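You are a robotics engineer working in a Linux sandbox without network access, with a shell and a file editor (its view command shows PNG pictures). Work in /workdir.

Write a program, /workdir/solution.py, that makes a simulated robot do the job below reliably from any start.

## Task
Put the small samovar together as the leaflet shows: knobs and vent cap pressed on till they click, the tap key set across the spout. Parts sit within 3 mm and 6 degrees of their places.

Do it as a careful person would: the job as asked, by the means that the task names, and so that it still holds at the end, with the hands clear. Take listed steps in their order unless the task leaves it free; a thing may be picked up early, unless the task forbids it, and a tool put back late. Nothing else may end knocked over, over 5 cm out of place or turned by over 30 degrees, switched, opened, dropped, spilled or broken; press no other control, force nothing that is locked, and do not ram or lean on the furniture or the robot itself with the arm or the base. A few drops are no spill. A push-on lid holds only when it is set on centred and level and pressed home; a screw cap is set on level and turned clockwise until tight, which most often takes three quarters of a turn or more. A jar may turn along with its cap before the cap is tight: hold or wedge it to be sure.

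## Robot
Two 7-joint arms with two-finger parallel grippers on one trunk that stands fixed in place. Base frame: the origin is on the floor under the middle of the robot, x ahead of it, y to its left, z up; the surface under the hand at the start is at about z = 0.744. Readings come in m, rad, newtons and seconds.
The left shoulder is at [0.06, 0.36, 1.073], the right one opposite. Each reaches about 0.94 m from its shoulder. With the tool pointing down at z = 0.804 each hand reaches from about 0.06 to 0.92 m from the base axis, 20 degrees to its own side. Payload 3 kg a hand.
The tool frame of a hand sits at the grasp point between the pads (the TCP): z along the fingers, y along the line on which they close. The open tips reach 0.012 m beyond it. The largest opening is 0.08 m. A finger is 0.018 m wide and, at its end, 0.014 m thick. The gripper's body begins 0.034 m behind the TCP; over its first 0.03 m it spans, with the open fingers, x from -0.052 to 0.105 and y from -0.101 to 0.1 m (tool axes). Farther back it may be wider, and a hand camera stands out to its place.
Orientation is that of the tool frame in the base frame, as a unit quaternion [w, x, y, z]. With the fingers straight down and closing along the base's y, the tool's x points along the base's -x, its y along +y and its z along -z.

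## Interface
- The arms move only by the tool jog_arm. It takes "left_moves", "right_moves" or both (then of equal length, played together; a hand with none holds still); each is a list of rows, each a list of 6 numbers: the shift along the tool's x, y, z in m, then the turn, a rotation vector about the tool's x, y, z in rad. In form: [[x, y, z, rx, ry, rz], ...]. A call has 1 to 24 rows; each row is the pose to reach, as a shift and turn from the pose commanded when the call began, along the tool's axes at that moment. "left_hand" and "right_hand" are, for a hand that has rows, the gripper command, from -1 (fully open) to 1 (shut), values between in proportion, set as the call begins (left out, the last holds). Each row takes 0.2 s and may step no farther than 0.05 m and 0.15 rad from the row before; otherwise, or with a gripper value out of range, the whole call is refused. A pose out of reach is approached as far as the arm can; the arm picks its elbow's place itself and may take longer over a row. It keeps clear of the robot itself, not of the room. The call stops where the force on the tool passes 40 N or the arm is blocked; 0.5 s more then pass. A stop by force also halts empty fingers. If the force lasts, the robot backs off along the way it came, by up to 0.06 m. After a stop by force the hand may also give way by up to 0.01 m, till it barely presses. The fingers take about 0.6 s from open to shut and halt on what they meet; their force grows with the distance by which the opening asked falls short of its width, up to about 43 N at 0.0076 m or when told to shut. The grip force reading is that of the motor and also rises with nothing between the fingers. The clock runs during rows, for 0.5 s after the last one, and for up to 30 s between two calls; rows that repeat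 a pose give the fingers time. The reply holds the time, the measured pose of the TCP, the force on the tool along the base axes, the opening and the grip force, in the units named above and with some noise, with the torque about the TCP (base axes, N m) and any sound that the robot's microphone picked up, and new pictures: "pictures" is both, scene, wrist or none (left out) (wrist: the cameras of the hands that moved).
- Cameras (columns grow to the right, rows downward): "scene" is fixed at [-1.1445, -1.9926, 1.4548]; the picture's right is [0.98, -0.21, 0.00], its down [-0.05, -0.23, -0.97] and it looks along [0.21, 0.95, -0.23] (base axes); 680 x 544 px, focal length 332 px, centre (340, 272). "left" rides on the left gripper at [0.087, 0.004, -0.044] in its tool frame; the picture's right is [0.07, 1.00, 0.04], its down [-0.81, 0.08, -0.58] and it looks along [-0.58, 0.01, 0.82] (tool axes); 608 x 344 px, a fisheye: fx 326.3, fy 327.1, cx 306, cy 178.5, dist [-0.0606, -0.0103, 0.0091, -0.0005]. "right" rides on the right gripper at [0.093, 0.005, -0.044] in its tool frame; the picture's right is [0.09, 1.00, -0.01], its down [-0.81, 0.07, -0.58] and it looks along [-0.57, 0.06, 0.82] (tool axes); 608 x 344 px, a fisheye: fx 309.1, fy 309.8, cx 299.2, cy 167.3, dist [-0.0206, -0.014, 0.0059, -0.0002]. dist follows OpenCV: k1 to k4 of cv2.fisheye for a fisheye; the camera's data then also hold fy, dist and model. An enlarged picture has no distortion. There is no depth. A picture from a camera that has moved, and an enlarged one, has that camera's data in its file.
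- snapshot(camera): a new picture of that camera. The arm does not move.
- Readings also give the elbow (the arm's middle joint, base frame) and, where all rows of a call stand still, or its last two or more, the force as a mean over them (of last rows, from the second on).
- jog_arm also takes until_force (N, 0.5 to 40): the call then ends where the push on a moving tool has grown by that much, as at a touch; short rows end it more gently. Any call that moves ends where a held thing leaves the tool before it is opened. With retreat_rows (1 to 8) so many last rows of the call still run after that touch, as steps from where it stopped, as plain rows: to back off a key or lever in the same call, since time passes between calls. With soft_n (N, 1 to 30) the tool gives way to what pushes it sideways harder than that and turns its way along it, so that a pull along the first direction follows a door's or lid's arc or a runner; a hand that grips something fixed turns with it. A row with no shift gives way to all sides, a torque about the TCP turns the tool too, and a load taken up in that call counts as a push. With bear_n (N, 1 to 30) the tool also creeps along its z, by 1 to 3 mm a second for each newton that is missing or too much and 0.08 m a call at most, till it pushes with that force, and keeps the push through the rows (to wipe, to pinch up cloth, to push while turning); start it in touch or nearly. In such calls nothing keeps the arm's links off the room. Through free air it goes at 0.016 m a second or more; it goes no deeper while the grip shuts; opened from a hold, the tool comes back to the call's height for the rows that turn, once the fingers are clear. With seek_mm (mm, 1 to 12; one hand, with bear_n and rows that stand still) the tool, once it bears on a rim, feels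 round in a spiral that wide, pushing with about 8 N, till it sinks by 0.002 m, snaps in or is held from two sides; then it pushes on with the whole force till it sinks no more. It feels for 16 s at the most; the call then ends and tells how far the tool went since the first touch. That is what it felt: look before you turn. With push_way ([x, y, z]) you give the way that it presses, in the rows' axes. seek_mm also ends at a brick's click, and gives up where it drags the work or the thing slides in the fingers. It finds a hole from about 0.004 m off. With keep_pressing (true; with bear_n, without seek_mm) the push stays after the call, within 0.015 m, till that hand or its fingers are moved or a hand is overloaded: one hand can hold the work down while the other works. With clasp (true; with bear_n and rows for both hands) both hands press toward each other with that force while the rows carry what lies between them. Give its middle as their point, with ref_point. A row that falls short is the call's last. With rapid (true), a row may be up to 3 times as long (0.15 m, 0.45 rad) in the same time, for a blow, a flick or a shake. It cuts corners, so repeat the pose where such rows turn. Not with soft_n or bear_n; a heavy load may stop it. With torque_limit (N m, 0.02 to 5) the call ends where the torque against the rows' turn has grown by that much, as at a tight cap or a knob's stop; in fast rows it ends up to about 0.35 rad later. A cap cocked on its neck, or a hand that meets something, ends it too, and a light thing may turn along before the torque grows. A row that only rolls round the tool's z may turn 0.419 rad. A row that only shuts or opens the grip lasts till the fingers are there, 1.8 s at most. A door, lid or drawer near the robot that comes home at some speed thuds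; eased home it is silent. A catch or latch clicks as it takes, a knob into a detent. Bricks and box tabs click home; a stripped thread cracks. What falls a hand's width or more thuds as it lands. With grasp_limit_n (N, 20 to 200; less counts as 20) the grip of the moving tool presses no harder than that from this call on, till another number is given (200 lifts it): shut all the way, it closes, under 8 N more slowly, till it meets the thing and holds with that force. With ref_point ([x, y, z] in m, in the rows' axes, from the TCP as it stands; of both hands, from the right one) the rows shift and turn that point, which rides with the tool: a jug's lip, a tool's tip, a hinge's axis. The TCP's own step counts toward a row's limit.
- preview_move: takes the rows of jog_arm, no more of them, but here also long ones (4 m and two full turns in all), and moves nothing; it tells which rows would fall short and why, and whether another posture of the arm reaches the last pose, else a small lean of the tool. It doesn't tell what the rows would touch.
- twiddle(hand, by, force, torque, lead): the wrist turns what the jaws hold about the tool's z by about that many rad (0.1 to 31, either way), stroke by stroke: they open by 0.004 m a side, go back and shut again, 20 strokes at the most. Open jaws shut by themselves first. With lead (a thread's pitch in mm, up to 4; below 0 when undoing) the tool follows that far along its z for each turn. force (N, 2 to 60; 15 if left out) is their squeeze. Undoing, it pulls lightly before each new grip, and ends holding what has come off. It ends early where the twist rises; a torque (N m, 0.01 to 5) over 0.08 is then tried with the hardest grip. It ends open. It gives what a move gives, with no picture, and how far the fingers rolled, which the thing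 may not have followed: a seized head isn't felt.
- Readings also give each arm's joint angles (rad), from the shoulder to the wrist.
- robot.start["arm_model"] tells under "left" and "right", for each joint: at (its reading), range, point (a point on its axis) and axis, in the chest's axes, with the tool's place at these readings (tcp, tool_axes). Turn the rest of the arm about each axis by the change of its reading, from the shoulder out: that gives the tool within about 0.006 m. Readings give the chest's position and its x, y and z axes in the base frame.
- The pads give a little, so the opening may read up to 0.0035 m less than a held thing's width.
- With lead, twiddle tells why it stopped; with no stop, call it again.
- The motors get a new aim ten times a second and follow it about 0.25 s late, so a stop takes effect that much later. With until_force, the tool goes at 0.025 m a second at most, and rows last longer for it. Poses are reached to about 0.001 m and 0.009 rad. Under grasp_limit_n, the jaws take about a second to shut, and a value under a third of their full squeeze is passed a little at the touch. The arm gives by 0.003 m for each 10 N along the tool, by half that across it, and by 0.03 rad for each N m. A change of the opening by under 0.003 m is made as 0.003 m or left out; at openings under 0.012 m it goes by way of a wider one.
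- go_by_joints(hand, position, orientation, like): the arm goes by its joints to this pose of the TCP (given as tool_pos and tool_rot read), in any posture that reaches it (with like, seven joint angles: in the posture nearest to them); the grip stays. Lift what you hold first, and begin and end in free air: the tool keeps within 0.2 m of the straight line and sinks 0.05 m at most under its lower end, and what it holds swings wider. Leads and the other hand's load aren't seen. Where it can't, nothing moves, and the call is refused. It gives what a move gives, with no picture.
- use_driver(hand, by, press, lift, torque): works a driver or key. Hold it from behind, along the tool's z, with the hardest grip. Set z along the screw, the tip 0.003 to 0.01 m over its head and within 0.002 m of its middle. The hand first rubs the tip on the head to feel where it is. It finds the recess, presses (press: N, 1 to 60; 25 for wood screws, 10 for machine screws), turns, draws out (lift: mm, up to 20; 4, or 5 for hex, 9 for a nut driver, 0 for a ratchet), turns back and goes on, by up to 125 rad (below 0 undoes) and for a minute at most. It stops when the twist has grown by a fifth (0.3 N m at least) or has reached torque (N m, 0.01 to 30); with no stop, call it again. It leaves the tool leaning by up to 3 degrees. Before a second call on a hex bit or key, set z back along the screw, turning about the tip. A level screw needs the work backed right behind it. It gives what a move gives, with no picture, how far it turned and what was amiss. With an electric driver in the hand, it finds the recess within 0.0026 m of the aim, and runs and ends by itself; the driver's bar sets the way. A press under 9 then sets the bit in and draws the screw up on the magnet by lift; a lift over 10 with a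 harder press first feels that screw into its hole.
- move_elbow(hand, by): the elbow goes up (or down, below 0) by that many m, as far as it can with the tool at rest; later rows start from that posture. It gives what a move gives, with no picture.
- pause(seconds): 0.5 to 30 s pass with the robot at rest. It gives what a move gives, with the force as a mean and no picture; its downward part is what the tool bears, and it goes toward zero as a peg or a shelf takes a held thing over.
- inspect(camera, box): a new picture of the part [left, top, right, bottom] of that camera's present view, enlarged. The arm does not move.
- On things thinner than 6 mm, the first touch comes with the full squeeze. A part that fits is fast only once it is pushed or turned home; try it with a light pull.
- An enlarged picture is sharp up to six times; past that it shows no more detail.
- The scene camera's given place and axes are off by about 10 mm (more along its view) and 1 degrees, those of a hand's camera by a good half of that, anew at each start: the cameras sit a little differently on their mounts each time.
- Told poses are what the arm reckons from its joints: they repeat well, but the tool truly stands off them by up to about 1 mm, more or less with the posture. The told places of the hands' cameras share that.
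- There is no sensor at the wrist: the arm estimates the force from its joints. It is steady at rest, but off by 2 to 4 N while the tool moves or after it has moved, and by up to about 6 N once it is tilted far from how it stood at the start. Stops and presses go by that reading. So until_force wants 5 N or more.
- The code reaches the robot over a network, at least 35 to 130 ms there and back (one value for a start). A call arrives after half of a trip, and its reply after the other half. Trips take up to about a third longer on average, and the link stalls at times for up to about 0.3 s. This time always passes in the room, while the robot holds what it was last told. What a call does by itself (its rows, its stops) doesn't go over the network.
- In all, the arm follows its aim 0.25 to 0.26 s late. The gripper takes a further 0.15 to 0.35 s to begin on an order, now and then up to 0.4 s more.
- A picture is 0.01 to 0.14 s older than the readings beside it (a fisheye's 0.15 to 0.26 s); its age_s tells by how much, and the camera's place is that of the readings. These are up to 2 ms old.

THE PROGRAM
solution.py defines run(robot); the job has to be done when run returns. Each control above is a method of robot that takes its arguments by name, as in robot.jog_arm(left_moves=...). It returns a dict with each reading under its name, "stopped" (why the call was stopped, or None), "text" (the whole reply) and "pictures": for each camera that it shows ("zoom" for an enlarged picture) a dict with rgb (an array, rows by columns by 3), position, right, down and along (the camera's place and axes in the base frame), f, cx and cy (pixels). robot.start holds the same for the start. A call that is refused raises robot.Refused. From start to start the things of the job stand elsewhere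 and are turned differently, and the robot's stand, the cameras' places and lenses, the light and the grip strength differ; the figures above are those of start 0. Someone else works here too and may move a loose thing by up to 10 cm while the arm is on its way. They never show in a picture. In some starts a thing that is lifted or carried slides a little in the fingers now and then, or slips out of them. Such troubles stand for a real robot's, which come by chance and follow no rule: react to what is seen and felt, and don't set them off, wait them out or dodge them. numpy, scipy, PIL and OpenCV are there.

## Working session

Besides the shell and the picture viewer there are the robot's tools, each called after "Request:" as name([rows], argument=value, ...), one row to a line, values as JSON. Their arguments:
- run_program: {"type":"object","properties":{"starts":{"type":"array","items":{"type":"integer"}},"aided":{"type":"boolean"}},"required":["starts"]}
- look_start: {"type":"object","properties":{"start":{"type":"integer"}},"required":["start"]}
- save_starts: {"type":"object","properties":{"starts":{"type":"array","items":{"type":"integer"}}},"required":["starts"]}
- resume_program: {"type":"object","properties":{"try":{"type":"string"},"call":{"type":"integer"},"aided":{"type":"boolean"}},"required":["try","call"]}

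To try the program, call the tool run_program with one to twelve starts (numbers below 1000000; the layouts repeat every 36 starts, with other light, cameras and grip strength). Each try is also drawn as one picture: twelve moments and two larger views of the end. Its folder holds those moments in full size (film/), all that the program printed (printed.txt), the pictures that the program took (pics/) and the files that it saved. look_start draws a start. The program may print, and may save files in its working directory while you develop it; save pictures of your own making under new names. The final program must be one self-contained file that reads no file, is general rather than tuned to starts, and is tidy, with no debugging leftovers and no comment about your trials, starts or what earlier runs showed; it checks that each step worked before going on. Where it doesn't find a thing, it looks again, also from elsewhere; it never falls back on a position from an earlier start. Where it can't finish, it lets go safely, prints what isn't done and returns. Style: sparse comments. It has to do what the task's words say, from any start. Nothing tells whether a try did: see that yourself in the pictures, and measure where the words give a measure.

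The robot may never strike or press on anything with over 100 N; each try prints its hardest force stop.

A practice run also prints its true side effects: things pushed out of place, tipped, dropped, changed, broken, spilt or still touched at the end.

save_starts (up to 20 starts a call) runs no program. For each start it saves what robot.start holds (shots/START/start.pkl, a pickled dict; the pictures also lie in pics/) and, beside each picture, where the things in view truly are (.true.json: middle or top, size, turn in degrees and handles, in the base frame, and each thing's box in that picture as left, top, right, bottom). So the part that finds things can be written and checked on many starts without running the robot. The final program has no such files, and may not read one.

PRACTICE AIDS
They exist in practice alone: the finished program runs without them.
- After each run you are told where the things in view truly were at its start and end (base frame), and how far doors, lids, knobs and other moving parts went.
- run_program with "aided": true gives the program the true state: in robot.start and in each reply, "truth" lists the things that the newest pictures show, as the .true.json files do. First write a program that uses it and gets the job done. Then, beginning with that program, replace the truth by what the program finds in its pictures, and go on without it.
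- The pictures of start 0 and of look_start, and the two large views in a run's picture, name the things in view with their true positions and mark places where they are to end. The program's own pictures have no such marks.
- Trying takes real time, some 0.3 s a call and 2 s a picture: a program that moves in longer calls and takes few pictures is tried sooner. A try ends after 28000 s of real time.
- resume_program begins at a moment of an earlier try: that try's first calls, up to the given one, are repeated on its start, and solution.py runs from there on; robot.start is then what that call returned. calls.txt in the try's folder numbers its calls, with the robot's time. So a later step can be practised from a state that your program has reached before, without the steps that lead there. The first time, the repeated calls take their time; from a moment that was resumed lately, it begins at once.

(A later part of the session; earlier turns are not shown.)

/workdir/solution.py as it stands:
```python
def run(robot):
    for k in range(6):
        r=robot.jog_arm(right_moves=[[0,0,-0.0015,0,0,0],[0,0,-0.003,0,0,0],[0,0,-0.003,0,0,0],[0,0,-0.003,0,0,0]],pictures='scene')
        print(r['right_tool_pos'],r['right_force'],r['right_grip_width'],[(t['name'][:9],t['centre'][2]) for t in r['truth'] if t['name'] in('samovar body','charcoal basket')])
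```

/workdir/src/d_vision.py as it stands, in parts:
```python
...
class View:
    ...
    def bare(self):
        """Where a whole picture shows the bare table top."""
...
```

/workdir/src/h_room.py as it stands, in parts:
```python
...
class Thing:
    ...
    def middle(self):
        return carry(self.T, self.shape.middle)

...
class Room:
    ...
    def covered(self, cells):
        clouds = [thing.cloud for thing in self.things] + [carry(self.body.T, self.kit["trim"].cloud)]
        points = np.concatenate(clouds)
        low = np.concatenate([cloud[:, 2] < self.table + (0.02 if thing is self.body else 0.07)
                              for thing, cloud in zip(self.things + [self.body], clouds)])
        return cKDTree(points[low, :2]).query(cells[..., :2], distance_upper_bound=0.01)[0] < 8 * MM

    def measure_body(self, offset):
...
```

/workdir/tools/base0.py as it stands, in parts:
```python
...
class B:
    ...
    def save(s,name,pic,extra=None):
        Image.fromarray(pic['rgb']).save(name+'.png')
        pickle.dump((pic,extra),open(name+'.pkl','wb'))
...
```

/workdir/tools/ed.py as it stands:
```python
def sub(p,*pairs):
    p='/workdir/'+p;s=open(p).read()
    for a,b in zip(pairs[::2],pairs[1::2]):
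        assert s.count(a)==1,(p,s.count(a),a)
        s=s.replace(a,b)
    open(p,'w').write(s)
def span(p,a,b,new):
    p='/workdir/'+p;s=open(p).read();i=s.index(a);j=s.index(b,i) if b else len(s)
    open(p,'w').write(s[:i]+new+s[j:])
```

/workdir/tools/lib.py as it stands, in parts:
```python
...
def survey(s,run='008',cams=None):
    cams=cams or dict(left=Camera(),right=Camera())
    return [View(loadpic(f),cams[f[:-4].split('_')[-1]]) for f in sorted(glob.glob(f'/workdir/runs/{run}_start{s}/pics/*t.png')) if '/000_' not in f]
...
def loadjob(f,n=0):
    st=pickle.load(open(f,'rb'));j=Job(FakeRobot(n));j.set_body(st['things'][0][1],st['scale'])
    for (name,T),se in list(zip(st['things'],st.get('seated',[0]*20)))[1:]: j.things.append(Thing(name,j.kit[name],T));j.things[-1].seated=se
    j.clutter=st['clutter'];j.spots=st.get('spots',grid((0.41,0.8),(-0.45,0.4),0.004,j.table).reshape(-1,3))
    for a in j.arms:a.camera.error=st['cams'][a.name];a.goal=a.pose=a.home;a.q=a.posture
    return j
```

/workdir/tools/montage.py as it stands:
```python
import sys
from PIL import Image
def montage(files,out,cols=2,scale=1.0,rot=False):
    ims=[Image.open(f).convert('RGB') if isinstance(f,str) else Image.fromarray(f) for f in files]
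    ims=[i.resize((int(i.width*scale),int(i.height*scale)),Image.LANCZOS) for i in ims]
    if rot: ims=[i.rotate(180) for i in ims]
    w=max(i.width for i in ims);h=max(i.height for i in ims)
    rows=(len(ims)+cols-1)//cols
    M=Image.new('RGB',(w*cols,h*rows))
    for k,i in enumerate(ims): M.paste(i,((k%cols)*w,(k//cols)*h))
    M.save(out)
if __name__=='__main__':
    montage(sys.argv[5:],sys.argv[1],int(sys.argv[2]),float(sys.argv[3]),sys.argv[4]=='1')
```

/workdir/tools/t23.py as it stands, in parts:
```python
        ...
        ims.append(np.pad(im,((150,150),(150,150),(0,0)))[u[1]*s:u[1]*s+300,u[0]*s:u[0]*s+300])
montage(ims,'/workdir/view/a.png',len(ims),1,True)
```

```bash
cd /workdir && cat src/j_job.py; cat tools/x_debug.py tools/t10.py
```

```text
# ---------------------------------------------------------------- the job

class Job(Room):
    """Takes the parts one by one to their seats."""

    def assemble(self):
        self.look_round()
        for name in STEPS:
            self.persist(name)
        self.square_lid()
        key = self.named("key")[0]
        self.things.remove(key)
        if not self.search_seats("key"):
            self.add(key)
        elif self.undone():
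            self.persist("key")

    def square_lid(self):
        """Turns the lid back by a knob if the later steps have turned it."""
        lid = self.named("lid")[0]
        for attempt in range(4):
            self.follow_body()
            off = heading((inv(lid.T) @ self.body.T)[:, 0])
            if abs(off) < 3.5 * DEG:
                return
            knob = self.named("knob")[attempt % 2]
            plan = plan_move(self, knob, knob.T)
            with contextlib.suppress(Failed):
                if plan:
                    self.approach(plan.arm, plan.opening, *pick_poses(self, knob, plan))
                    self.grasp(knob, plan)
                    self.swivel(plan.arm, lid.T, off)
        raise Failed("the lid's vent does not face the spout")

    def undone(self):
        return [name for k, name in enumerate(STEPS)
                if sum(thing.seated for thing in self.named(name)) < STEPS[:k + 1].count(name)]

    def look_round(self):
        for offset in (0, 0.04, -0.04):
            overview = self.measure_body(offset)
            if overview:
                return self.take_stock(overview)
        raise Failed("the body was not found")

    def persist(self, name):
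        for attempt in range(10):
            try:
                return self.fit(name, attempt > 0)
            except Failed as trouble:
                print(f"{name}: {trouble}")
                self.put_back()
                if isinstance(trouble, Lost):
                    self.search(name, 0.04 * ((attempt + 1) % 3 - 1))
        raise Failed(f"the {name} could not be fitted")

    def put_back(self):
        """Sets down whatever a hand still holds, if possible where it came from."""
        for arm in self.arms:
            for _ in range(2):
                with contextlib.suppress(Failed):
                    if arm.load:
                        self.set_down(arm, arm.origin)
            if arm.load:
                arm.run([shifted(arm.goal, (self.table - arm.goal[2, 3]) * UP)], until_force=8)
                self.things.remove(self.release(arm))

    def stand_back(self):
        self.put_back()
        for arm in self.arms:
            self.park(arm)

    def search(self, name, offset):
        """Looks everything over after something has moved or fallen."""
        if name in self.wanted() and self.search_seats(name):
            return
        for aside in (0, 0.03, -0.03):
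            overview = self.overview(offset + aside)
            if self.follow_body(overview):
                break
        else:
            raise Failed("the body is no longer to be seen")
        self.take_stock(overview)
        for lid in self.named("lid"):
            for turns in ((20, -20), (80, 60, 100), (-80, -60, -100)):
                if lid.seated and name in self.wanted():
                    top = carry(lid.T, 13 * MM * lid.shape.scale * UP)
                    view = self.peer(top, 0.09, 0.3, lid, turns)
                    thing = view and self.identify([name], top, view, radius=0.06)
                    if thing and thing.sure:
                        self.add(thing)

    def search_seats(self, name):
        """Whether a part that isn't known to be anywhere is on a seat of its own."""
        shape = self.kit[name]
        for seat in self.seats(name):
            thing = Thing(name, shape, seat)
            view = self.peer(carry(seat, 2 * shape.middle), shape.radius + 35 * MM, 0.25, name == "lid" and thing)
            if view is None:
                continue
            guesses = [shifted(seat @ spun(a * DEG), z * UP) for z in np.arange(0, thing.size("travel"), 3 * MM)
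                       for a in range(0, 360 // KEYED.get(name, 360), 15)]
            others = self.around(thing.middle, 0.05)
            thing.T, thing.score = locate(shape, guesses, [view], 3 * MM, (1, 1, 3, 2, 2, 10), others=others)
            if thing.sure:
                self.add(thing)
                return True
        return False

    def seats(self, name):
        """The free seats for a part."""
        host, places = SEATS[name]
        host = self.named(host)[0]
        poses = [host.T @ frame(np.array(p) * MM * host.shape.scale) for p in places]
        taken = [thing.T for thing in self.named(name) if thing.seated]
        return [T for T in poses if all(apart(T, other)[0] > 0.02 for other in taken)]

    def settled(self, thing, seat):
        """Whether a part is down on a seat, or only needs pressing."""
        T = inv(seat) @ thing.T
        high, askew = (thing.size("travel") + MM, 12 * DEG) if thing.name in CLICKS else (2 * MM, 3 * DEG)
        return -2 * MM < T[2, 3] < high and angle(T[:3, 2], UP) < askew and norm(T[:2, 3]) < 2.5 * MM

    def in_place(self, thing):
        folds = KEYED.get(thing.name, 0)
        return any(abs(wrap(folds * heading((inv(seat) @ thing.T)[:, 0]))) <= folds * 3 * DEG
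                   for seat in self.seats(thing.name) if self.settled(thing, seat))

    def fit(self, name, may_clear):
        for _ in range(7):
            loose = [thing for thing in self.named(name) if not thing.seated]
            if not loose:
                raise Lost("it is not to be seen")
            thing = next(filter(self.in_place, loose), None)
            if thing:
                thing.seated = name not in CLICKS or self.push_home(thing)
            else:
                thing, plan = plan_step(self, loose, self.seats(name))
                if plan is None and may_clear:
                    thing, plan = plan_clearing(self, loose)
                if plan is None:
                    self.shift_body(plan_shift(self, loose) if may_clear else None)
                    continue
                self.pick(thing, plan)
                if self.on_table(plan.goal):
                    self.set_down(plan.arm, plan.goal, plan.rough)
                elif self.settled(thing, plan.goal) and apart(thing.T, plan.goal)[1] < 35 * DEG:
                    self.swivel(plan.arm, thing.T, heading((inv(thing.T) @ plan.goal)[:, 0]))
                    thing.T = plan.goal
                    self.look_at_result(plan.arm, thing)
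                else:
                    self.insert(plan.arm, plan.goal)
            if thing.seated:
                thing.score = 1.0
                return
        raise Failed("it does not sit right")

    def shift_body(self, goal):
        """Lifts the body a little by its chimney and stands it at the goal."""
        if goal is None:
            raise Lost("no way was found to bring it to its seat")
        body, lift, opening = self.body, 15 * MM * UP, 48 * MM
        for lean, arm, turn in itertools.product((0, 15), self.nearest_arms(body.middle), (0, 45, -45, 90, -90)):
            R = rot_z(arm.bearing(body.middle) + turn * DEG) @ rot_y(-lean * DEG) @ DOWN
            take = frame(carry(body.T, 2 * body.shape.middle), R)
            put = goal @ inv(body.T) @ take
            poses = backed(take), take, shifted(take, lift), shifted(put, lift), put, backed(put)
            if self.route(arm, arm.home, arm.posture, poses, opening, self.obstacles()):
                break
        else:
            raise Failed("the body bars the way and is out of reach")
        self.approach(arm, opening, *poses)
        moved = not arm.run([take], 10 * MM, until_force=12)
        if moved:
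            arm.grip(0, grasp_limit_n=45)
            moved = abs(arm.width - 34 * MM * body.shape.scale) < 3 * MM and self.heave(arm, put)
            arm.grip(opening)
        arm.run([backed(arm.goal)], 15 * MM)
        if moved:
            self.move(body, goal)
        if not moved or not self.follow_body():
            raise Lost("the body did not get to its new place")

    def heave(self, arm, put):
        """Carries the gripped body just clear of the table for as long as the arm bears its weight."""
        level, idle = arm.goal[2, 3], arm.force[2]
        for _ in range(8):
            if arm.pose[2, 3] < level + 6 * MM:
                arm.run([shifted(arm.goal, 3 * MM * UP)] * 3, strained=True)
        weight = idle - arm.force[2]
        borne = weight > 8
        for T in stroke(arm.goal, shifted(put, (arm.goal[2, 3] - level) * UP))[1:]:
            borne = borne and not arm.run([T], 6 * MM, strained=True) and idle - arm.force[2] > 0.6 * weight
        arm.run([shifted(arm.goal, (level - arm.goal[2, 3]) * UP)], 2 * MM, strained=True)
        return borne

    def picture_of(self, arm, focus, span, *things):
        """A new picture, and what may hide the things in it."""
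        view = arm.zoom(focus, span)
        return view, self.around(focus, 0.05, *things) + [(Fingers(arm.width), view.told @ inv(arm.mount))]

    def approach(self, arm, opening, *poses):
        self.make_way(arm)
        arm.grip(opening)
        self.spurned.append(poses[1])
        if not self.go(arm, *poses):
            self.park(arm, 0.05)
            if not self.go(arm, *poses):
                raise Failed("the arm found no way to it")
        self.spurned.pop()

    def pick(self, thing, plan):
        arm = plan.arm
        self.approach(arm, plan.opening, *pick_poses(self, thing, plan))
        view, others = self.picture_of(arm, thing.middle, thing.shape.radius + 12 * MM, thing)
        T, support = locate(thing.shape, [thing.T], [view], 12 * MM, ON_TABLE, others=others)
        other = self.identify([thing.name], thing.spot, view, without=thing, thorough=support < 0.65)
        if other and other.evidence > 1.25 * (support - 0.5) * Trace(thing.shape, T, view, others[:-1]).length:
            T, support = other.T, other.score
        if support < 0.5:
            self.things.remove(thing)
            raise Lost("it is no longer where it was")
        (shift, turn), thing.T = apart(thing.T, T), T
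        if shift > 4 * MM or turn > 8 * DEG:
            raise Failed("it has shifted")
        self.grasp(thing, plan)
        self.check_load(arm)

    def grasp(self, thing, plan):
        arm, target = plan.arm, thing.T @ plan.grip @ plan.roll
        stop = arm.run([backed(target, 0.8 * APPROACH)]) or arm.run([target], 10 * MM, until_force=12)
        if stop or not arm.reach(target, 0.8 * MM):
            self.spurned.append(target)
            arm.run([backed(target)])
            raise Lost("the fingers met something on the way down")
        if thing.name == "key" and carry(thing.T, thing.size("grip") * UP)[2] < self.table + 9 * MM:
            arm.run([shifted(arm.goal, -2.2 * MM * UP)], MM, strained=True)
        arm.grip(0, grasp_limit_n=45)
        arm.load, arm.hold, arm.origin = thing, plan.roll @ inv(arm.pose) @ thing.T, thing.T
        arm.held_width, arm.free_opening = arm.width if plan.rough else thing.size("width"), plan.opening

    def check_load(self, arm):
        empty = arm.squeeze < 10 or arm.width < 1.5 * MM
        if empty or not -4 * MM < arm.width - arm.held_width < 2 * MM:
            self.things.remove(arm.load if empty else self.release(arm))
            arm.load = None
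            raise Lost("it is not in the fingers")

    def release(self, arm):
        thing, arm.load = arm.load, None
        arm.grip(max(arm.width + 10 * MM, arm.free_opening))
        arm.run([backed(arm.goal)], 15 * MM)
        return thing

    def look_at_load(self, arm):
        """Measures how the part sits in the fingers."""
        thing = arm.load
        thing.T = arm.pose @ arm.hold
        view, others = self.picture_of(arm, thing.middle, thing.shape.radius + 10 * MM, thing)
        tool = others[-1][1]
        guesses = [tool @ frame(d * MM * UP, rot_y(a * DEG)) @ arm.hold
                   for a in (0, -5, 5, -11, 11, -18, 18) for d in (0, 4)]
        T, support = locate(thing.shape, guesses, [view], 6 * MM, (2, 1, 2, 3, 5, 2), False, tool[:3, :3], others)
        if support > 0.45:
            arm.hold = inv(tool) @ T
        thing.T = tool @ arm.hold

    def look_at_seat(self, arm, goal):
        """The goal pose anew, where a picture shows well what the part goes on."""
        thing = arm.load
        thing.T = arm.pose @ arm.hold
        host = self.named(SEATS[thing.name][0])[0]
        mouth = goal[:3, 3] + 0.5 * thing.size("travel") * UP
        if angle(arm.view_from(arm.pose).eye - mouth, UP) > 84 * DEG:
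            return goal
        shape, riders = self.outline(host)
        view, others = self.picture_of(arm, mouth, 0.05, host, *riders)
        T, support = locate(shape, [host.T], [view], 4 * MM, (2, 2, 0.2, 0.01, 0.01, 1), others=others)
        if support < 0.3 and Trace(shape, T, view, others).length > 0.08:
            raise Lost("its seat is not where it was")
        if support > 0.55:
            goal = T @ inv(host.T) @ goal
            self.move(host, T)
        return goal

    def swivel(self, arm, axis, by):
        """Turns what the hand grips about a pose's z, without lifting it, and lets go."""
        arm.run([axis @ spun(a) @ inv(axis) @ arm.goal for a in np.linspace(0, by, 8)], until_force=12)
        self.release(arm)

    def carry_over(self, arm, goal):
        arm.run([shifted(arm.goal, self.rise(arm.load, arm.pose @ arm.hold) * UP)], 15 * MM)
        self.check_load(arm)
        poses = place_poses(self, arm.load, goal, inv(arm.hold))
        there = False
        try:
            there = self.go(arm, *poses) or (not arm.run([backed(arm.goal)], until_force=12) and self.go(arm, *poses))
        finally:
            arm.rest()
            self.check_load(arm)
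            self.spurned += [] if there else [poses[1]]
        if not there:
            raise Failed("the arm found no way to carry it")

    def set_down(self, arm, goal, rough=True):
        self.carry_over(arm, goal)
        if not rough:
            self.look_at_load(arm)
        target = goal @ inv(arm.hold)
        arm.run([shifted(target, self.rise(arm.load, goal) * UP)])
        arm.run([shifted(target, -MM * UP)], 3 * MM, until_force=7)
        self.check_load(arm)
        thing = self.release(arm)
        self.things.remove(thing)
        thing.T = goal
        found = self.identify([thing.name], thing.spot, arm.zoom(thing.middle, thing.shape.radius + 20 * MM))
        if found is None:
            raise Lost("it did not stay where it was set down")
        self.add(found)

    def insert(self, arm, goal):
        thing = arm.load
        travel = thing.size("travel")
        self.carry_over(arm, goal)
        arm.clicked = False
        for aside in [np.zeros(3)] * 2 + [rot_z(a * DEG)[0] * 2 * MM for a in (0, 180, 60, 240, 120, 300)]:
            goal = self.look_at_seat(arm, goal)
            target = self.line_up(arm, shifted(goal, aside), travel)
            depths = np.r_[2:9:2, 12:travel / MM:5, travel / MM + np.r_[2:11:2]] * MM
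            arm.run([shifted(arm.goal, -d * UP) for d in depths], until_force=7)
            short = arm.pose[2, 3] - target[2, 3]
            if arm.clicked or (thing.name in CLICKS and -3 * MM < short < travel - MM):
                thing.seated = self.press(arm, target)
                short = max(arm.pose[2, 3] - target[2, 3], 0)
                if thing.seated or short < 3.5 * MM:
                    break
            self.check_load(arm)
            if -3 * MM < short < 2 * MM:
                break
            arm.run([shifted(arm.goal, (travel + 30 * MM - short) * UP)], 10 * MM)
            if short < 0:
                raise Lost("its seat is not where it was")
        else:
            self.spurned.append(target)
            raise Lost("it would not go in")
        self.release(arm)
        thing.T = goal
        if not thing.seated:
            self.look_at_result(arm, thing)

    def line_up(self, arm, goal, travel):
        """Brings the part just over its seat. Gives the tool pose with the part home."""
        for _ in range(3):
            self.check_load(arm)
            self.look_at_load(arm)
            target = goal @ inv(arm.hold)
            if norm((arm.pose - target)[:2, 3]) < 4 * MM and apart(arm.pose, target)[1] < 3 * DEG:
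                break
            arm.run([shifted(target, (travel + HOVER) * UP)], until_force=12)
        above = shifted(target, (travel + 4 * MM) * UP)
        if arm.run([above], 8 * MM, until_force=12):
            arm.run([shifted(arm.goal, 20 * MM * UP)])
            raise Lost("something is in the way over its seat")
        arm.reach(above, 0.6 * MM)
        return target

    def look_at_result(self, arm, thing):
        view, others = self.picture_of(arm, thing.middle, thing.shape.radius + 10 * MM, thing)
        guesses = [shifted(thing.T, z * MM * UP) for z in (0, 3, 6)]
        thing.T, support = locate(thing.shape, guesses, [view], 3 * MM, (1.5, 1.5, 2, 2, 2, 4), others=others)
        if support < 0.5:
            self.things.remove(thing)
            raise Lost("it is not seen on its seat")

    def press(self, arm, target):
        """Pushes down harder and harder till the part clicks, then eases off. Whether it clicked."""
        idle = arm.force[2]
        for _ in range(12):
            push = arm.force[2] - idle
            if arm.clicked or push > 30 or arm.pose[2, 3] < target[2, 3] - 3 * MM:
                break
            if arm.run([shifted(arm.goal, -(3 if push < 12 else 1.5) * MM * UP)], MM, strained=True):
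                break
        arm.run([frame(arm.pose[:3, 3], arm.goal[:3, :3])], 3 * MM, strained=True)
        return arm.clicked

    def push_home(self, thing):
        """Presses a part that stands on its pin with the shut fingertips. Whether it is home."""
        seat = min(self.seats(thing.name), key=lambda T: apart(T, thing.T)[0])
        plan = plan_move(self, thing, seat) or plan_move(self, thing, seat, rough=True)
        if plan is None:
            raise Failed("no way was found to press it")
        arm, R = plan.arm, (plan.goal @ plan.grip)[:3, :3]
        tip = R @ np.array([np.clip(-40 * R[2, 0], -6, 6), 0, 12]) * MM
        target = frame(carry(seat, 2 * thing.shape.middle) - tip, R)
        above = shifted(target, 25 * MM * UP)
        self.approach(arm, 0, above, shifted(target, 12 * MM * UP))
        arm.clicked = False
        arm.run([shifted(target, -3 * MM * UP)], 3 * MM, until_force=7)
        clicked = self.press(arm, target)
        arm.run([above, backed(above, 25 * MM)], 15 * MM)
        thing.T = seat
        if not clicked:
            arm.grip(thing.opening)
            self.look_at_result(arm, thing)
        return clicked or thing.T[2, 3] - seat[2, 3] < MM


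def run(robot):
    job = Job(robot)
    try:
        job.assemble()
    except (Failed, robot.Refused) as trouble:
        print(f"Stopped: {trouble}. Not done: {', '.join(job.undone())}.")
    else:
        print("The samovar is put together.")
    job.stand_back()
import pickle as _pk, time as _tm, traceback as _tb
from PIL import Image as _Im
np.set_printoptions(precision=4,suppress=True,linewidth=200)
_L=open('log.txt','w');_S=dict(n=0,job=None,truth=None,call=0,t=0)
def log(*a): print('[%d %.0fs]'%(_S['call'],_S['t']),*a,file=_L,flush=True)
def _d(A,B):
    return 'd=%s r=%s'%(np.round((B[:3,3]-A[:3,3])*1000,1),np.round(rotvec(B[:3,:3]@A[:3,:3].T)/DEG,1))
class _R:
    def __init__(s,r): s.r=r;s.start=r.start;s.Refused=r.Refused
    def __getattr__(s,n):
        def f(**k):
            r=getattr(s.r,n)(**k);_S['call']+=1;_S['t']=r.get('time_s',_S['t'])
            extra=[l for l in r['text'].splitlines() if not l.startswith(('left_','right_','time_s','chest','truth','stops so far')) and 'joints allow a turn' not in l]
            extra=[l.split('; the commanded')[0].replace('the force on the tool changed by as much as was asked','TOUCH').replace(' hand out of reach, approached as far as the arm can','SHORT') for l in extra]
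            if n not in('snapshot','inspect') and (extra or n=='go_by_joints' or 'bear_n' in k or k.get('until_force',12)!=12 or 'grasp_limit_n' in k):
                h=k.get('hand','left' if 'left_moves' in k else 'right')
                log('   ',n[:3],h[0],' '.join('%s=%s'%(a[:5],b) for a,b in k.items() if a in('until_force','bear_n','seek_mm','grasp_limit_n','soft_n')),r[h+'_tool_pos'],'F',r[h+'_force'],'w',r[h+'_grip_width'],r[h+'_gripper_force'],' | '.join(extra)[:200])
            return r
        return f
_loc=locate
def locate(shape,guesses,views,radius,doubt,level=True,axes=np.eye(3),others=(),**k):
    T,s=_loc(shape,guesses,views,radius,doubt,level,axes,others,**k)
    who=_tb.extract_stack()[-2].name
    if who not in('identify','sighting','fitted'):
        name=[n for n,x in _S['job'].kit.items() if x.lathes[0] is shape.lathes[0]][0];v=views[0];_S['n']+=1
        log('  fit%03d'%_S['n'],who,name,'sup %.2f'%s,_d(guesses[0],T))
        im=v.rgb.copy();t=Trace(shape,T,v,others)
        for q,o in zip(t.uv,t.weight):cv2.circle(im,tuple(np.round(q*16).astype(int)),14,(0,255,0) if o==1 else (0,200,255),-1,cv2.LINE_AA,4)
        _Im.fromarray(im).save('fit%03d.jpg'%_S['n'],quality=90)
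    return T,s
_pm=plan_step
def plan_step(room,loose,seats):
    t=_tm.process_time();thing,p=_pm(room,loose,seats)
    log('  plan',thing.name,thing.middle,'->',p and p.goal[:3,3],p and p.rough,p and '%s cost %.1f lean %.0f/%.0f'%(p.arm.name,p.cost,angle((thing.T@p.grip)[:3,2],-UP)/DEG,angle((p.goal@p.grip)[:3,2],-UP)/DEG),'%.1fs'%(_tm.process_time()-t));return thing,p
def _wrap(cls,n,show=lambda s,r:''):
    f=getattr(cls,n)
    def g(s,*a,**k):
        try:r=f(s,*a,**k)
        except Failed as e: log(n,'FAILED',e);raise
        if show(s,r) is not None:log(n,*[x for x in a if isinstance(x,str)],show(s,r))
        return r
    setattr(cls,n,g)
def _state(s,name):
    _pk.dump(dict(things=[(t.name,t.T) for t in s.things],seated=[t.seated for t in s.things],scale=s.body.shape.scale,cams={a.name:a.camera.error for a in s.arms},clutter=s.clutter,spots=s.spots),open(name,'wb'))
def _stock(s,r):
    _state(s,'state.pkl' if not _S.get('st') else 'state%d.pkl'%_S['call']);_S['st']=1
    return ' '.join('%s %.2f'%(t.name,t.score) for t in s.things)
_press=Job.press
def press(s,arm,target):
    log('  press short %.1f'%((arm.pose-target)[2,3]/MM));r=_press(s,arm,target);log('  pressed',r,_d(target,arm.pose),arm.force);return r
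Job.press=press
_wrap(Job,'shift_body');_wrap(Job,'heave',lambda s,r:r);_wrap(Job,'swivel');_wrap(Job,'follow_body',lambda s,r:'%s lid %s'%(r,[round(heading((inv(s.body.T)@t.T)[:,0])/DEG,1) for t in s.named('lid')]));_wrap(Job,'search_seats',lambda s,r:r);_wrap(Job,'fit');_wrap(Job,'take_stock',_stock);_wrap(Job,'identify',lambda s,r:r and '%s %.2f %s tilt %.0f'%(r.name,r.score,r.middle,angle(r.T[:3,2],UP)/DEG))
_init=Job.__init__
def _i(s,r):_init(s,r);_S['job']=s
Job.__init__=_i
_run=run
def run(robot):
    try:_run(_R(robot))
    except Exception: log(_tb.format_exc());print('CRASH',_tb.format_exc().splitlines()[-1])
    if _S['job'] and _S['job'].body:_state(_S['job'],'end.pkl')
from lib import *
for f in sys.argv[1:]:
    j=loadjob(f if '/' in f else f'/workdir/tools/states/{f}/state.pkl');out=[];t0=time.time()
    if '/' not in f:j.survey(survey(int(f),cams={a.name:a.camera for a in j.arms}))
    for name in STEPS:
        for k in range(7):
            loose=[t for t in j.named(name) if not t.seated]
            if not loose:out.append(name+' MISSING');break
            t,p=plan_step(j,loose,j.seats(name))
            if not p:
                t2,p=plan_clearing(j,loose)
                if p:t=t2;out.append('CLEAR '+t.name)
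            if not p:
                g=plan_shift(j,loose)
                if g is not None:out.append('SHIFT %s %.0f'%(g[:2,3]-j.body.T[:2,3],apart(g,j.body.T)[1]/DEG));j.move_body(g);continue
            if not p:out.append(name+' NOPLAN %s'%t.middle[:2]);t.T=j.seats(name)[0];t.seated=True;break
            det=j.on_table(p.goal)
            out.append('%s%s %s %.0f %.0f/%.0f'%(name[:2],'-ROUGH%.1f'%p.roll[1,2] if p.rough else '-det' if det else '',p.arm.name[0],p.cost,angle((t.T@p.grip)[:3,2],-UP)/DEG,angle((p.goal@p.grip)[:3,2],-UP)/DEG))
            t.T=p.goal
            if not det:t.seated=True;break
        else:out.append('LOOP');t.T=j.seats(name)[0];t.seated=True
    print(f,'%.0fs'%(time.time()-t0),'; '.join(out),flush=True)
```

```bash
cd /workdir && sed -i 's/j.move_body(g)/j.move(j.body,g)/' tools/t10.py && cat src/d_vision.py && cat tools/build.py tools/lib.py
```

```text
# ---------------------------------------------------------------- vision

class Camera:
    """How a hand camera truly sits against its told place."""

    def __init__(self):
        self.error = np.eye(4)


class View:
    """One picture with its camera model."""

    def __init__(self, picture, camera):
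        u, _, v = np.linalg.svd(np.c_[picture["right"], picture["down"], picture["along"]])
        self.told = frame(picture["position"], u @ v)
        self.camera = camera
        self.rgb = np.asarray(picture["rgb"], np.uint8)
        self.size = np.array(self.rgb.shape[1::-1])
        self.f = np.array([picture["f"], picture.get("fy", picture["f"])])
        self.centre = np.array([picture["cx"], picture["cy"]])
        self.dist = picture["dist"] if picture.get("model") == "fisheye" else None
        self.tone = cv2.GaussianBlur(16 * np.sqrt(self.rgb.astype(np.float32) + 8), (0, 0), 0.8)
        self._gaps, self._bare, self._pull = None, None, {}

    @property
    def T(self):
        return self.told @ self.camera.error

    @property
    def eye(self):
        return self.T[:3, 3]

    def bend(self, t):
        return t * np.polyval(np.r_[self.dist[::-1], 1], t * t)

    def pixels(self, Y):
        """Pixels of points given in the camera's own frame."""
        if self.dist is None:
            return self.centre + self.f * Y[..., :2] / np.maximum(Y[..., 2:], 1e-3)
        r = norm(Y[..., :2])[..., None] + 1e-12
        t = np.minimum(np.arctan2(r, Y[..., 2:]), 1.5)
        return self.centre + self.f * self.bend(t) * Y[..., :2] / r

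    def project(self, X):
        return self.pixels(carry(inv(self.T), X))

    def inside(self, uv, border=3):
        return ((uv >= border) & (uv <= self.size - 1 - border)).all(-1)

    def pixel_size(self, X):
        return norm(X - self.eye) / self.f[0]

    def gaps(self):
        """Distance in pixels to the nearest edge, for each of eight edge directions."""
        if self._gaps is None:
            gx, gy = (cv2.Scharr(self.tone, cv2.CV_32F, a, 1 - a, scale=1 / 32) for a in (1, 0))
            xx, yy, xy = (gx * gx).sum(2), (gy * gy).sum(2), (gx * gy).sum(2)
            way = 0.5 * np.arctan2(2 * xy, xx - yy)
            size = 20 * np.sqrt((xx + yy + np.hypot(xx - yy, 2 * xy)) / 2)
            low = max(40.0, 3.5 * float(np.percentile(size, 25)))
            edge = cv2.Canny((size * np.cos(way)).astype(np.int16), (size * np.sin(way)).astype(np.int16),
                             low, 1.7 * low, L2gradient=True) > 0
            self._gaps = np.array([
                cv2.distanceTransform((~edge | (np.cos(2 * way - k * np.pi / 4) < 0.72)).astype(np.uint8),
                                      cv2.DIST_L2, 3) for k in range(8)])
        return self._gaps

    def pull(self, blur):
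        """Nearness to an edge by direction, lessened where edges crowd."""
        if blur not in self._pull:
            near = np.exp(-0.5 * (np.minimum(self.gaps(), 6 * blur) / blur) ** 2)
            box = (int(12 * blur) | 1,) * 2
            self._pull = {blur: np.array([m - 0.6 * cv2.blur(m, box) for m in near])}
        return self._pull[blur]

    def bare(self):
        """Where a whole picture shows the bare table top."""
        if self._bare is None:
            fine, broad = (norm(np.concatenate(np.gradient(tone, axis=(0, 1)), 2))
                           for tone in (self.tone, cv2.GaussianBlur(self.tone, (0, 0), 2.5)))
            sharp = cv2.GaussianBlur(fine - 1.15 * broad, (0, 0), 0.7) > max(1.3, 2.2 * np.percentile(fine, 25))
            labels, n = ndimage.label(ndimage.distance_transform_edt(~sharp) > 3.5)
            votes = np.bincount(self.sample(labels, self.project(grid(*WORK_AREA, 0.01, TABLE_GUESS)), 0).ravel(),
                                minlength=n + 1)
            votes[0] = 0
            tones = np.array([ndimage.mean(self.tone[..., c], labels, np.arange(n + 1)) for c in range(3)]).T
            main = tones[votes.argmax()]
            alike = (norm(unit(tones) - unit(main)) < 0.015) & (np.abs(norm(tones) / norm(main) - 1) < 0.15)
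            core = ((np.bincount(labels.ravel()) > 5000) & (votes > 40) & alike)[labels]
            self._bare = ndimage.distance_transform_edt(~core) <= 3 if core.any() else core
        return self._bare

    def sample(self, image, uv, outside):
        seen = self.inside(uv, 0)
        uv = np.where(seen[..., None], uv, 0).round().astype(int)
        return np.where(seen, image[uv[..., 1], uv[..., 0]], outside)

    def silhouette(self, shape, T):
        mask = np.zeros(self.rgb.shape[:2], np.uint8)
        for rings in shape.rings:
            uv = np.clip(self.project(carry(T, rings)), -4000, 4000).round().astype(np.int32)
            for a, b in zip(uv, uv[1:]):
                cv2.fillConvexPoly(mask, cv2.convexHull(np.r_[a, b]), 1)
        return mask


class Trace:
    """The edges of a posed shape that a view should show."""

    def __init__(self, shape, T, view, others=(), count=170):
        eye = carry(inv(T), view.eye)
        pixel = view.pixel_size(carry(T, shape.middle))
        step = max(min(shape.radius, 250 * pixel) * 2 * np.pi / count, pixel)
        X, tangents, outline = shape.edges(eye, step)
        keep = view.inside(view.project(carry(T, X)))
        keep[keep] = ~shape.hides(X[keep], eye)
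        for other, pose in others:
            keep[keep] = ~other.hides(carry(inv(pose) @ T, X[keep]), carry(inv(pose), view.eye))
        self.view, self.X = view, X[keep]
        self.uv = view.project(carry(T, self.X))
        along = unit(view.project(carry(T, self.X + 1e-4 * tangents[keep])) - self.uv)
        self.normal = np.c_[-along[:, 1], along[:, 0]]
        self.way = np.round(heading(self.normal.T) * 8 / np.pi).astype(int) % 8
        self.weight = np.where(outline[keep], 1.0, 0.5)
        self.length = self.weight.sum() * step
        self.tolerance = np.hypot(1.4, 0.12 * MM / pixel)

    def support(self):
        """The share of these edges that the picture has."""
        u, v = self.uv.round().astype(int).T
        near = np.exp(-0.5 * (self.view.gaps()[self.way, v, u] / self.tolerance) ** 2)
        return (near * self.weight).sum() / (self.weight.sum() + 5)

    def slide(self, shifts, blur):
        """How well the edges match at each of many pixel shifts."""
        uv = (self.uv.round().astype(int) + shifts.round().astype(int)[:, None])
        seen = self.view.inside(uv, 0)
        uv[~seen] = 0
        near = self.view.pull(blur)[self.way, uv[..., 1], uv[..., 0]] * seen
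        return near @ self.weight / (self.weight.sum() + 5)

    def offsets(self, reach):
        """How far along its normal each point's edge lies, and how much it counts."""
        if not len(self.X):
            return np.zeros(0), np.zeros(0)
        k = np.arange(-reach - 1, reach + 1.01, 0.5)
        line = self.uv[:, None] + self.normal[:, None] * k[:, None]
        side = (self.normal[:, ::-1] * [1.3, -1.3])[:, None]
        tone = sum(cv2.remap(self.view.tone, (line + s * side).astype(np.float32), None, cv2.INTER_LINEAR,
                             borderMode=cv2.BORDER_REPLICATE) for s in (-1, 0, 1)) / 3
        g = norm(tone[:, 2:] - tone[:, :-2])
        a, b, c, k = g[:, :-2], g[:, 1:-1], g[:, 2:], k[2:-2]
        merit = ((b >= c) & (b > a)) * b / (b + 12) * np.exp(-0.5 * (k / (0.7 * reach)) ** 2)
        best = np.arange(len(g)), merit.argmax(1)
        a, b, c = a[best], b[best], c[best]
        off = k[best[1]] + 0.25 * np.clip((a - c) / np.minimum(a - 2 * b + c, -1e-6), -1, 1)
        trust = (merit[best] > 0) * np.clip((b - 2) / 4, 0, 1)
        return off, self.weight * trust / (1 + (off / max(0.7, reach / 2.5)) ** 2) ** 2


def nudged(T, pivot, x, axes=np.eye(3)):
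    """T shifted by x[:3] and turned by x[3:] about a point of its own, both along the given axes."""
    c = carry(T, pivot)
    R = rot(axes @ x[3:6])
    return frame(c - R @ c + axes @ x[:3], R) @ T


def adjust(shape, views, place, x, doubt, reaches, others=(), count=170):
    """Fits parameters x to the pictures' edges. place(x, k) is the shape's pose for view k."""
    x = np.array(x, float)
    for reach in reaches:
        H, g = np.diag(doubt ** -2.0), -x / doubt ** 2
        for k, view in enumerate(views):
            trace = Trace(shape, place(x, k), view, others, count)
            off, weight = trace.offsets(reach)
            moved = np.array([carry(place(x + 1e-5 * e, k), trace.X) for e in np.eye(len(x))])
            J = ((view.project(moved) - trace.uv) * trace.normal).sum(2) / 1e-5
            weight = weight / max(2.0, reach / 2) ** 2
            H, g = H + (J * weight) @ J.T, g + J @ (weight * off)
        x += np.linalg.solve(H, g)
    return x


def disc_grid(radius, step):
    k = np.arange(-np.floor(radius / step), np.floor(radius / step) + 1) * step
    points = np.stack(np.meshgrid(k, k), -1).reshape(-1, 2)
    return points[norm(points) <= radius]


def scan(shape, guesses, views, radius, level, others=()):
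    """Slides each guess about, level or across the view. Gives (score, guess, shift), best first."""
    middle = carry(guesses[0], shape.middle)
    pixel = min(view.pixel_size(middle) for view in views)
    blur = float(np.clip(np.round(max(shape.radius / 40, radius / 30) / pixel), 2, 6))
    across = unit(np.cross(middle - views[0].eye, views[0].T[:3, 1]))
    plane = np.eye(3)[:2] if level else np.array([across, unit(np.cross(across, middle - views[0].eye))])
    shifts = disc_grid(radius, 1.2 * blur * pixel) @ plane
    found = []
    for T in guesses:
        middle = carry(T, shape.middle)
        score = np.mean([Trace(shape, T, view, others, 90).slide(
            view.project(middle + shifts) - view.project(middle), blur) for view in views], 0)
        found.append((score.max(), T, shifts[score.argmax()]))
    return sorted(found, key=lambda f: -f[0])


def locate(shape, guesses, views, radius, doubt, level=True, axes=np.eye(3), others=(), tries=3):
    """The pose near one of the guesses that fits the views best, and its support.

    doubt gives how far the truth may be from a guess along and about the axes, in mm and degrees.
    """
    doubt = np.array(doubt) * np.repeat([MM, DEG], 3)
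    pixel = min(view.pixel_size(carry(guesses[0], shape.middle)) for view in views)
    widest = np.clip((1.5 * MM + shape.radius / 20) / pixel, 6, 30)
    reaches = np.r_[widest, widest, np.geomspace(widest, 2, 9), 2].round()
    fits = []
    for _, guess, shift in scan(shape, guesses, views, radius, level, others)[:tries]:
        def place(x, _=0):
            return nudged(guess, shape.middle, x, axes)
        start = np.r_[shift @ axes, 0, 0, 0]
        fits.append(place(adjust(shape, views, place, start, doubt, reaches, others)))

    def support(T):
        return np.mean([Trace(shape, T, view, others).support() for view in views])

    T = max(fits, key=support)
    if shape.pinned:
        T = turn_by_pins(shape, T, views[0], others, 15 if doubt[5] < 15 * DEG else 180)
    return T, support(T)


def turn_by_pins(shape, T, view, others, span):
    """Turns a disc about its axis to where the picture shows its pins, if it does."""
    disc, pins = Shape(shape.lathes[:1], shape.scale), Shape(shape.lathes[1:], shape.scale)

    def support(degrees):
        return Trace(pins, T @ spun(degrees * DEG), view, [*others, (disc, T)], 600).support()

    best = max(range(-span, span), key=support)
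    best = max(best + np.arange(-0.8, 0.9, 0.2), key=support)
    return T @ spun(best * DEG) if support(best) > 0.48 else T


def relief(views, table):
    """Cells of the table top, and how high what stands on each may be."""
    cells = grid(*TABLE_AREA, CELL, table)
    heights = np.zeros(cells.shape[:2])
    solid = np.ones(heights.shape, bool)
    for level in np.r_[5:70:5, 70:301:15] * MM:
        for view in views:
            solid[solid] = ~view.sample(view.bare(), view.project(cells[solid] + level * UP), False)
        heights[solid] = level
    return cells, heights


def on_bare(X, views):
    """The share of these points that lie before bare table in the pictures, leaving out the worst."""
    shares = sorted(view.sample(view.bare(), view.project(X), False).mean() for view in views)
    return sum(shares[:-1]) / max(len(shares) - 1, 1)


def specks(X, views):
    """Which of these points lie in a small island of the bare table in two pictures or more."""
    count = 0
    for view in views:
        labels, _ = ndimage.label(~view.bare())
        areas = np.bincount(labels.ravel())
        count += view.sample(((areas > 40) & (areas < 600))[labels], view.project(X), False)
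    return count > 1


def sighting(shape, T, view):
    """Where one picture alone puts a shape that is roughly at T."""
    ray = unit(carry(T, shape.middle) - view.eye)
    guesses = [shifted(T, d * MM * ray) for d in (0, -12, 12, -24, 24)]
    return locate(shape, guesses, [view], 30 * MM, (20, 20, 20, 0.5, 0.5, 3), level=False, tries=2)


def calibrate(shape, T, views, reaches, sightings=()):
    """Fits an upright shape's place and size along with the cameras' seats. Gives its pose and scale."""
    cameras = list(dict.fromkeys(view.camera for view in views))

    def pose(x):
        return frame(T[:3, 3] + x[:3], rot_z(x[3]) @ T[:3, :3])

    def error(x, camera):
        e = x[5 + 6 * cameras.index(camera):][:6]
        return frame(e[:3], rot(e[3:]))

    def place(x, k):
        view = views[k]
        return view.T @ inv(view.told @ error(x, view.camera)) @ pose(x) @ np.diag([1 + x[4]] * 3 + [1])

    def misfit(x):
        X = shape.corners[::50]
        return np.concatenate([x / doubt] + [
            (view.project(carry(place(x, k), X)) - view.project(carry(seen, X))).ravel()
            * support ** 2 * view.pixel_size(T[:3, 3]) / MM
            for k, (view, (seen, support)) in enumerate(zip(views, sightings))])

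    x = np.concatenate([np.zeros(5)] + [np.r_[c.error[:3, 3], rotvec(c.error[:3, :3])] for c in cameras])
    doubt = np.r_[0.03, 0.03, 0.02, 0.3, 0.05, np.tile([5 * MM, 5 * MM, 12 * MM] + [0.6 * DEG] * 3, len(cameras))]
    if sightings:
        x = least_squares(misfit, x, x_scale=doubt, loss="soft_l1").x
    x = adjust(shape, views, place, x, doubt, reaches, count=240)
    for camera in cameras:
        camera.error = error(x, camera)
    return pose(x), shape.scale * (1 + x[4])


def find_body(views):
    """A first pose and scale of the body, from whole pictures."""
    cells, heights = relief(views, TABLE_GUESS)
    r = CELL * norm(np.mgrid[-30:31, -30:31].T)
    tall = cv2.filter2D((heights > 0.14) * 1.0, -1, (r < 0.03) / (r < 0.03).sum())
    alone = cv2.filter2D((heights < 0.07) * 1.0, -1, (r > 0.08) / (r > 0.08).sum())
    spot = cells.reshape(-1, 3)[(tall * alone).argmax()]
    lathes = make_kit(1.0)["body"].lathes
    trunks = [Shape(lathes[:1], scale) for scale in (0.92, 0.96, 1.0, 1.04, 1.08)]
    (_, T, shift), trunk = max(((scan(trunk, [frame(spot + z * UP) for z in (-0.01, 0, 0.01)], views, 0.05, True)[0],
                                 trunk) for trunk in trunks), key=lambda f: f[0][0])
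    T, scale = calibrate(trunk, shifted(T, shift), views, (10, 10, 8, 8, 6, 6, 4, 4, 3, 3))
    trunk, fittings = Shape(lathes[:1], scale), Shape(lathes[1:], scale)
    turns = scan(fittings, [T @ frame(R=rot_z(a * DEG)) for a in range(0, 360, 4)], views, 0, True, [(trunk, T)])
    T = max(turns, key=lambda f: f[0] - on_bare(carry(f[1], fittings.cloud), views))[1]
    return calibrate(Shape(lathes, scale), T, views, (6, 4, 4, 3, 3, 2))


import sys,glob
src=''.join(open(f).read() for f in sorted(glob.glob('/workdir/src/*.py')))
for extra in sys.argv[1:]: src+='\n'+open('/workdir/tools/'+extra).read()
open('/workdir/solution.py','w').write(src.rstrip()+'\n')
compile(src,'solution.py','exec')
print(len(src.splitlines()),'lines')
import pickle,glob,sys,json,time,os
for _f in sorted(glob.glob('/workdir/src/*.py')): exec(compile(open(_f).read(),_f,'exec'))
from PIL import Image
sys.path.insert(0,'/workdir/tools')
from montage import montage
np.set_printoptions(precision=4,suppress=True,linewidth=160)
def loadpic(f):
    p=json.load(open(f[:-4]+'.json'));p['rgb']=np.array(Image.open(f).convert('RGB'))
    if 'dist' in p:p['dist']=np.array(p['dist'])
    return p
def draw(v,items,k=1,others=()):
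    im=cv2.resize(v.rgb,None,fx=k,fy=k,interpolation=cv2.INTER_CUBIC)
    for shape,T in items:
        t=Trace(shape,T,v,others)
        for q,o in zip(t.uv,t.weight):
            cv2.circle(im,tuple(np.round(((q+0.5)*k-0.5)*16).astype(int)),14,(0,255,0) if o==1 else (0,200,255),-1,cv2.LINE_AA,4)
    return im
def truth(s):
    seen={}
    for c in ['scene','left','right']:
        for t in json.load(open(f'/workdir/shots/{s}/pics/000_{c}.true.json'))['things']: seen[(t['name'],tuple(t['centre']))]=t
    return list(seen.values())
def survey(s,run='008',cams=None):
    cams=cams or dict(left=Camera(),right=Camera())
    return [View(loadpic(f),cams[f[:-4].split('_')[-1]]) for f in sorted(glob.glob(f'/workdir/runs/{run}_start{s}/pics/*t.png')) if '/000_' not in f]
def body_truth(s):
    b=[t for t in truth(s) if t['name']=='samovar body'][0];sc=b['size'][2]/0.2181;h=(b['yaw']-90)*DEG
    return np.array(b['centre'][:2])-0.037*sc*np.array([np.cos(h),np.sin(h)]),h,sc,b['foot_top_z'][0]
class FakeRobot:
    def __init__(s,n): s.start=pickle.load(open(f'/workdir/shots/{n}/start.pkl','rb'))
def loadjob(f,n=0):
    st=pickle.load(open(f,'rb'));j=Job(FakeRobot(n));j.set_body(st['things'][0][1],st['scale'])
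    for (name,T),se in list(zip(st['things'],st.get('seated',[0]*20)))[1:]: j.things.append(Thing(name,j.kit[name],T));j.things[-1].seated=se
    j.clutter=st['clutter'];j.spots=st.get('spots',grid((0.41,0.8),(-0.45,0.4),0.004,j.table).reshape(-1,3))
    for a in j.arms:a.camera.error=st['cams'][a.name];a.goal=a.pose=a.home;a.q=a.posture
    return j
```

```bash
cd /workdir && python tools/build.py x_debug.py && cd tools && (OMP_NUM_THREADS=1 python t10.py 0 1 2 3 4 5 > /tmp/a.txt 2>&1 & OMP_NUM_THREADS=1 python t10.py 6 7 8 9 10 11 > /tmp/b.txt 2>&1; wait; cat /tmp/a.txt /tmp/b.txt)
```

```text
2096 lines
0 14s ke r 1 20/20; ba r 1 10/10; li r 1 10/10; kn r 5 20/70; kn-det r 8 5/5; kn r 6 15/75; ca r 2 10/10; da r 0 0/0; cr r 0 0/0
1 12s ke r 1 20/20; ba l 1 10/10; li l 1 10/10; kn r 4 25/65; kn l 4 25/65; ca l 2 10/10; da l 0 0/0; cr r 0 20/20
2 16s ke r 4 10/10; ba l 1 10/10; li l 2 20/20; kn r 4 25/65; kn r 8 10/80; ca l 2 0/0; da r 0 0/0; cr r 1 10/10
3 62s ke r 1 20/20; ba l 1 10/10; li l 2 10/10; kn r 8 20/70; kn-det l 1 0/0; kn r 5 15/75; ca r 1 10/10; SHIFT [-0.08  0.04] 0; da-ROUGH0.4 r 13 40/40; da l 0 0/0; cr l 0 0/0
4 16s ke-ROUGH0.0 r 1 30/30; ke r 1 20/20; ba r 1 10/10; li l 1 0/0; kn r 4 25/65; kn l 6 45/45; ca r 2 0/0; da r 0 10/10; cr l 0 0/0
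5 20s ke r 1 20/20; ba r 1 10/10; li l 1 0/0; kn r 6 25/65; kn-ROUGH0.0 r 3 15/15; kn-det r 1 10/10; kn r 4 25/65; ca l 2 10/10; da l 0 0/0; cr l 0 0/0
6 54s SHIFT [-0.04  0.08] 0; ke r 8 20/20; ba r 1 10/10; li r 1 10/10; kn-det r 1 10/10; kn r 5 15/75; kn-ROUGH0.0 r 4 30/30; kn-det r 0 10/10; kn r 6 15/75; cap MISSING; da r 0 0/0; cr l 0 10/10
7 13s ke r 1 20/20; ba r 1 20/20; li l 2 10/10; kn l 6 30/60; kn-ROUGH0.0 l 2 15/15; kn l 5 25/65; ca l 1 10/10; da l 0 0/0; cr r 1 20/20
8 19s ke r 3 30/30; ba r 1 10/10; li l 1 0/0; kn l 6 30/60; kn-det r 1 10/10; kn l 7 25/65; ca l 1 10/10; da l 0 0/0; cr r 0 20/20
9 12s ke l 1 20/20; ba r 1 10/10; lid NOPLAN [0.665 0.257]; kn l 6 25/65; kn r 8 35/55; ca l 2 0/0; da r 0 10/10; cr r 0 10/10
10 18s ke r 7 10/10; ba l 1 10/10; lid NOPLAN [0.712 0.259]; kn l 5 25/65; kn-det l 0 0/0; kn l 5 15/75; ca l 2 10/10; da r 0 0/0; cr r 0 0/0
11 15s ke r 5 30/30; ba r 1 10/10; li l 2 0/0; kn l 5 25/65; kn-det l 0 10/10; kn l 5 20/70; ca r 2 20/20; da r 0 0/0; cr r 0 0/0
```

```bash
cd /workdir/tools && cat > t27.py <<'E'
from lib import *
ims=[]
for f in sys.argv[1:]:
    j=loadjob(f if '/' in f else f'/workdir/tools/states/{f}/state.pkl')
    if '/' not in f:j.survey(survey(int(f),cams={a.name:a.camera for a in j.arms}))
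    im=np.full((500,700,3),255,np.uint8)
    def px(X): return np.c_[350-X[:,1]*500,500-(X[:,0]-0.15)*500].astype(int)
    for q,z in zip(px(j.clutter),j.clutter[:,2]-j.table): cv2.circle(im,tuple(q),1,(255,int(min(255,z*700)),0),-1)
    for t in j.things:
        for q in px(t.cloud): cv2.circle(im,tuple(q),0,(0,0,200),-1)
        cv2.putText(im,t.name,tuple(px(t.middle[None])[0]),0,0.4,(0,0,0))
    cv2.putText(im,f,(5,15),0,0.5,(0,0,0))
    ims.append(im)
while len(ims)%2: ims.append(0*ims[0])
Image.fromarray(np.concatenate([np.concatenate(ims[k:k+2],1) for k in range(0,len(ims),2)])).save('/workdir/view/a.png')
E
python t27.py 9 10; ls ../runs/008_start9/pics | head -30
```

```text
000_left.json
000_left.png
000_right.json
000_right.png
000_scene.json
000_scene.png
006_left.json
006_left.png
010_left.json
010_left.png
014_left.json
014_left.png
020_right.json
020_right.png
024_right.json
024_right.png
028_right.json
028_right.png
```

View /workdir/view/a.png

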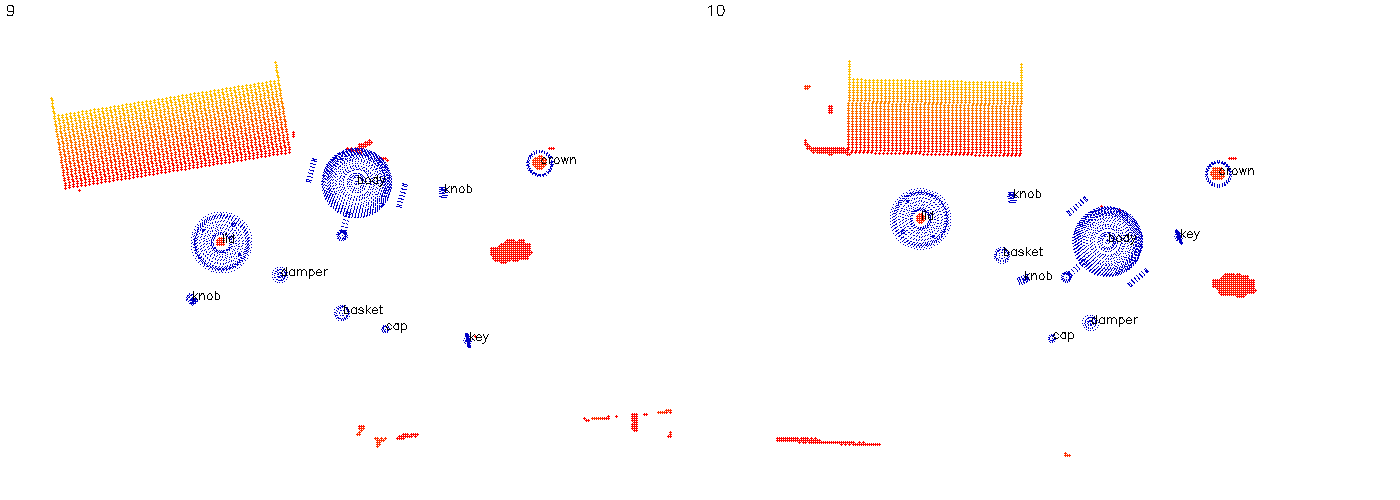

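```bash
cd /workdir/tools && python - <<'E'
from ed import *
sub('../src/h_room.py','''        return cKDTree(points[low, :2]).query(cells[..., :2], distance_upper_bound=0.01)[0] < 8 * MM
''','''        near = cKDTree(points[low, :2]).query(cells[..., :2], distance_upper_bound=0.01)[0] < 8 * MM
        return ndimage.binary_fill_holes(near)
''')
E
python - <<'E'
from lib import *
j=loadjob('/workdir/tools/states/10/state.pkl')
vs=survey(10,cams={a.name:a.camera for a in j.arms})
ims=[]
for v in vs:
    im=v.rgb.copy();im[v.bare()]=(im[v.bare()]*0.7+np.array([0,70,0])).astype(np.uint8);ims.append(im)
Image.fromarray(np.concatenate([np.concatenate(ims[k:k+2],1) for k in range(0,6,2)])).save('/workdir/view/a.png')
E
```

```text
Traceback (most recent call last):
  File "<stdin>", line 2, in <module>
  File "/workdir/tools/ed.py", line 2, in sub
    p='/workdir/'+p;s=open(p).read()
                      ~~~~^^^
FileNotFoundError: [Errno 2] No such file or directory: '/workdir/../src/h_room.py'
```

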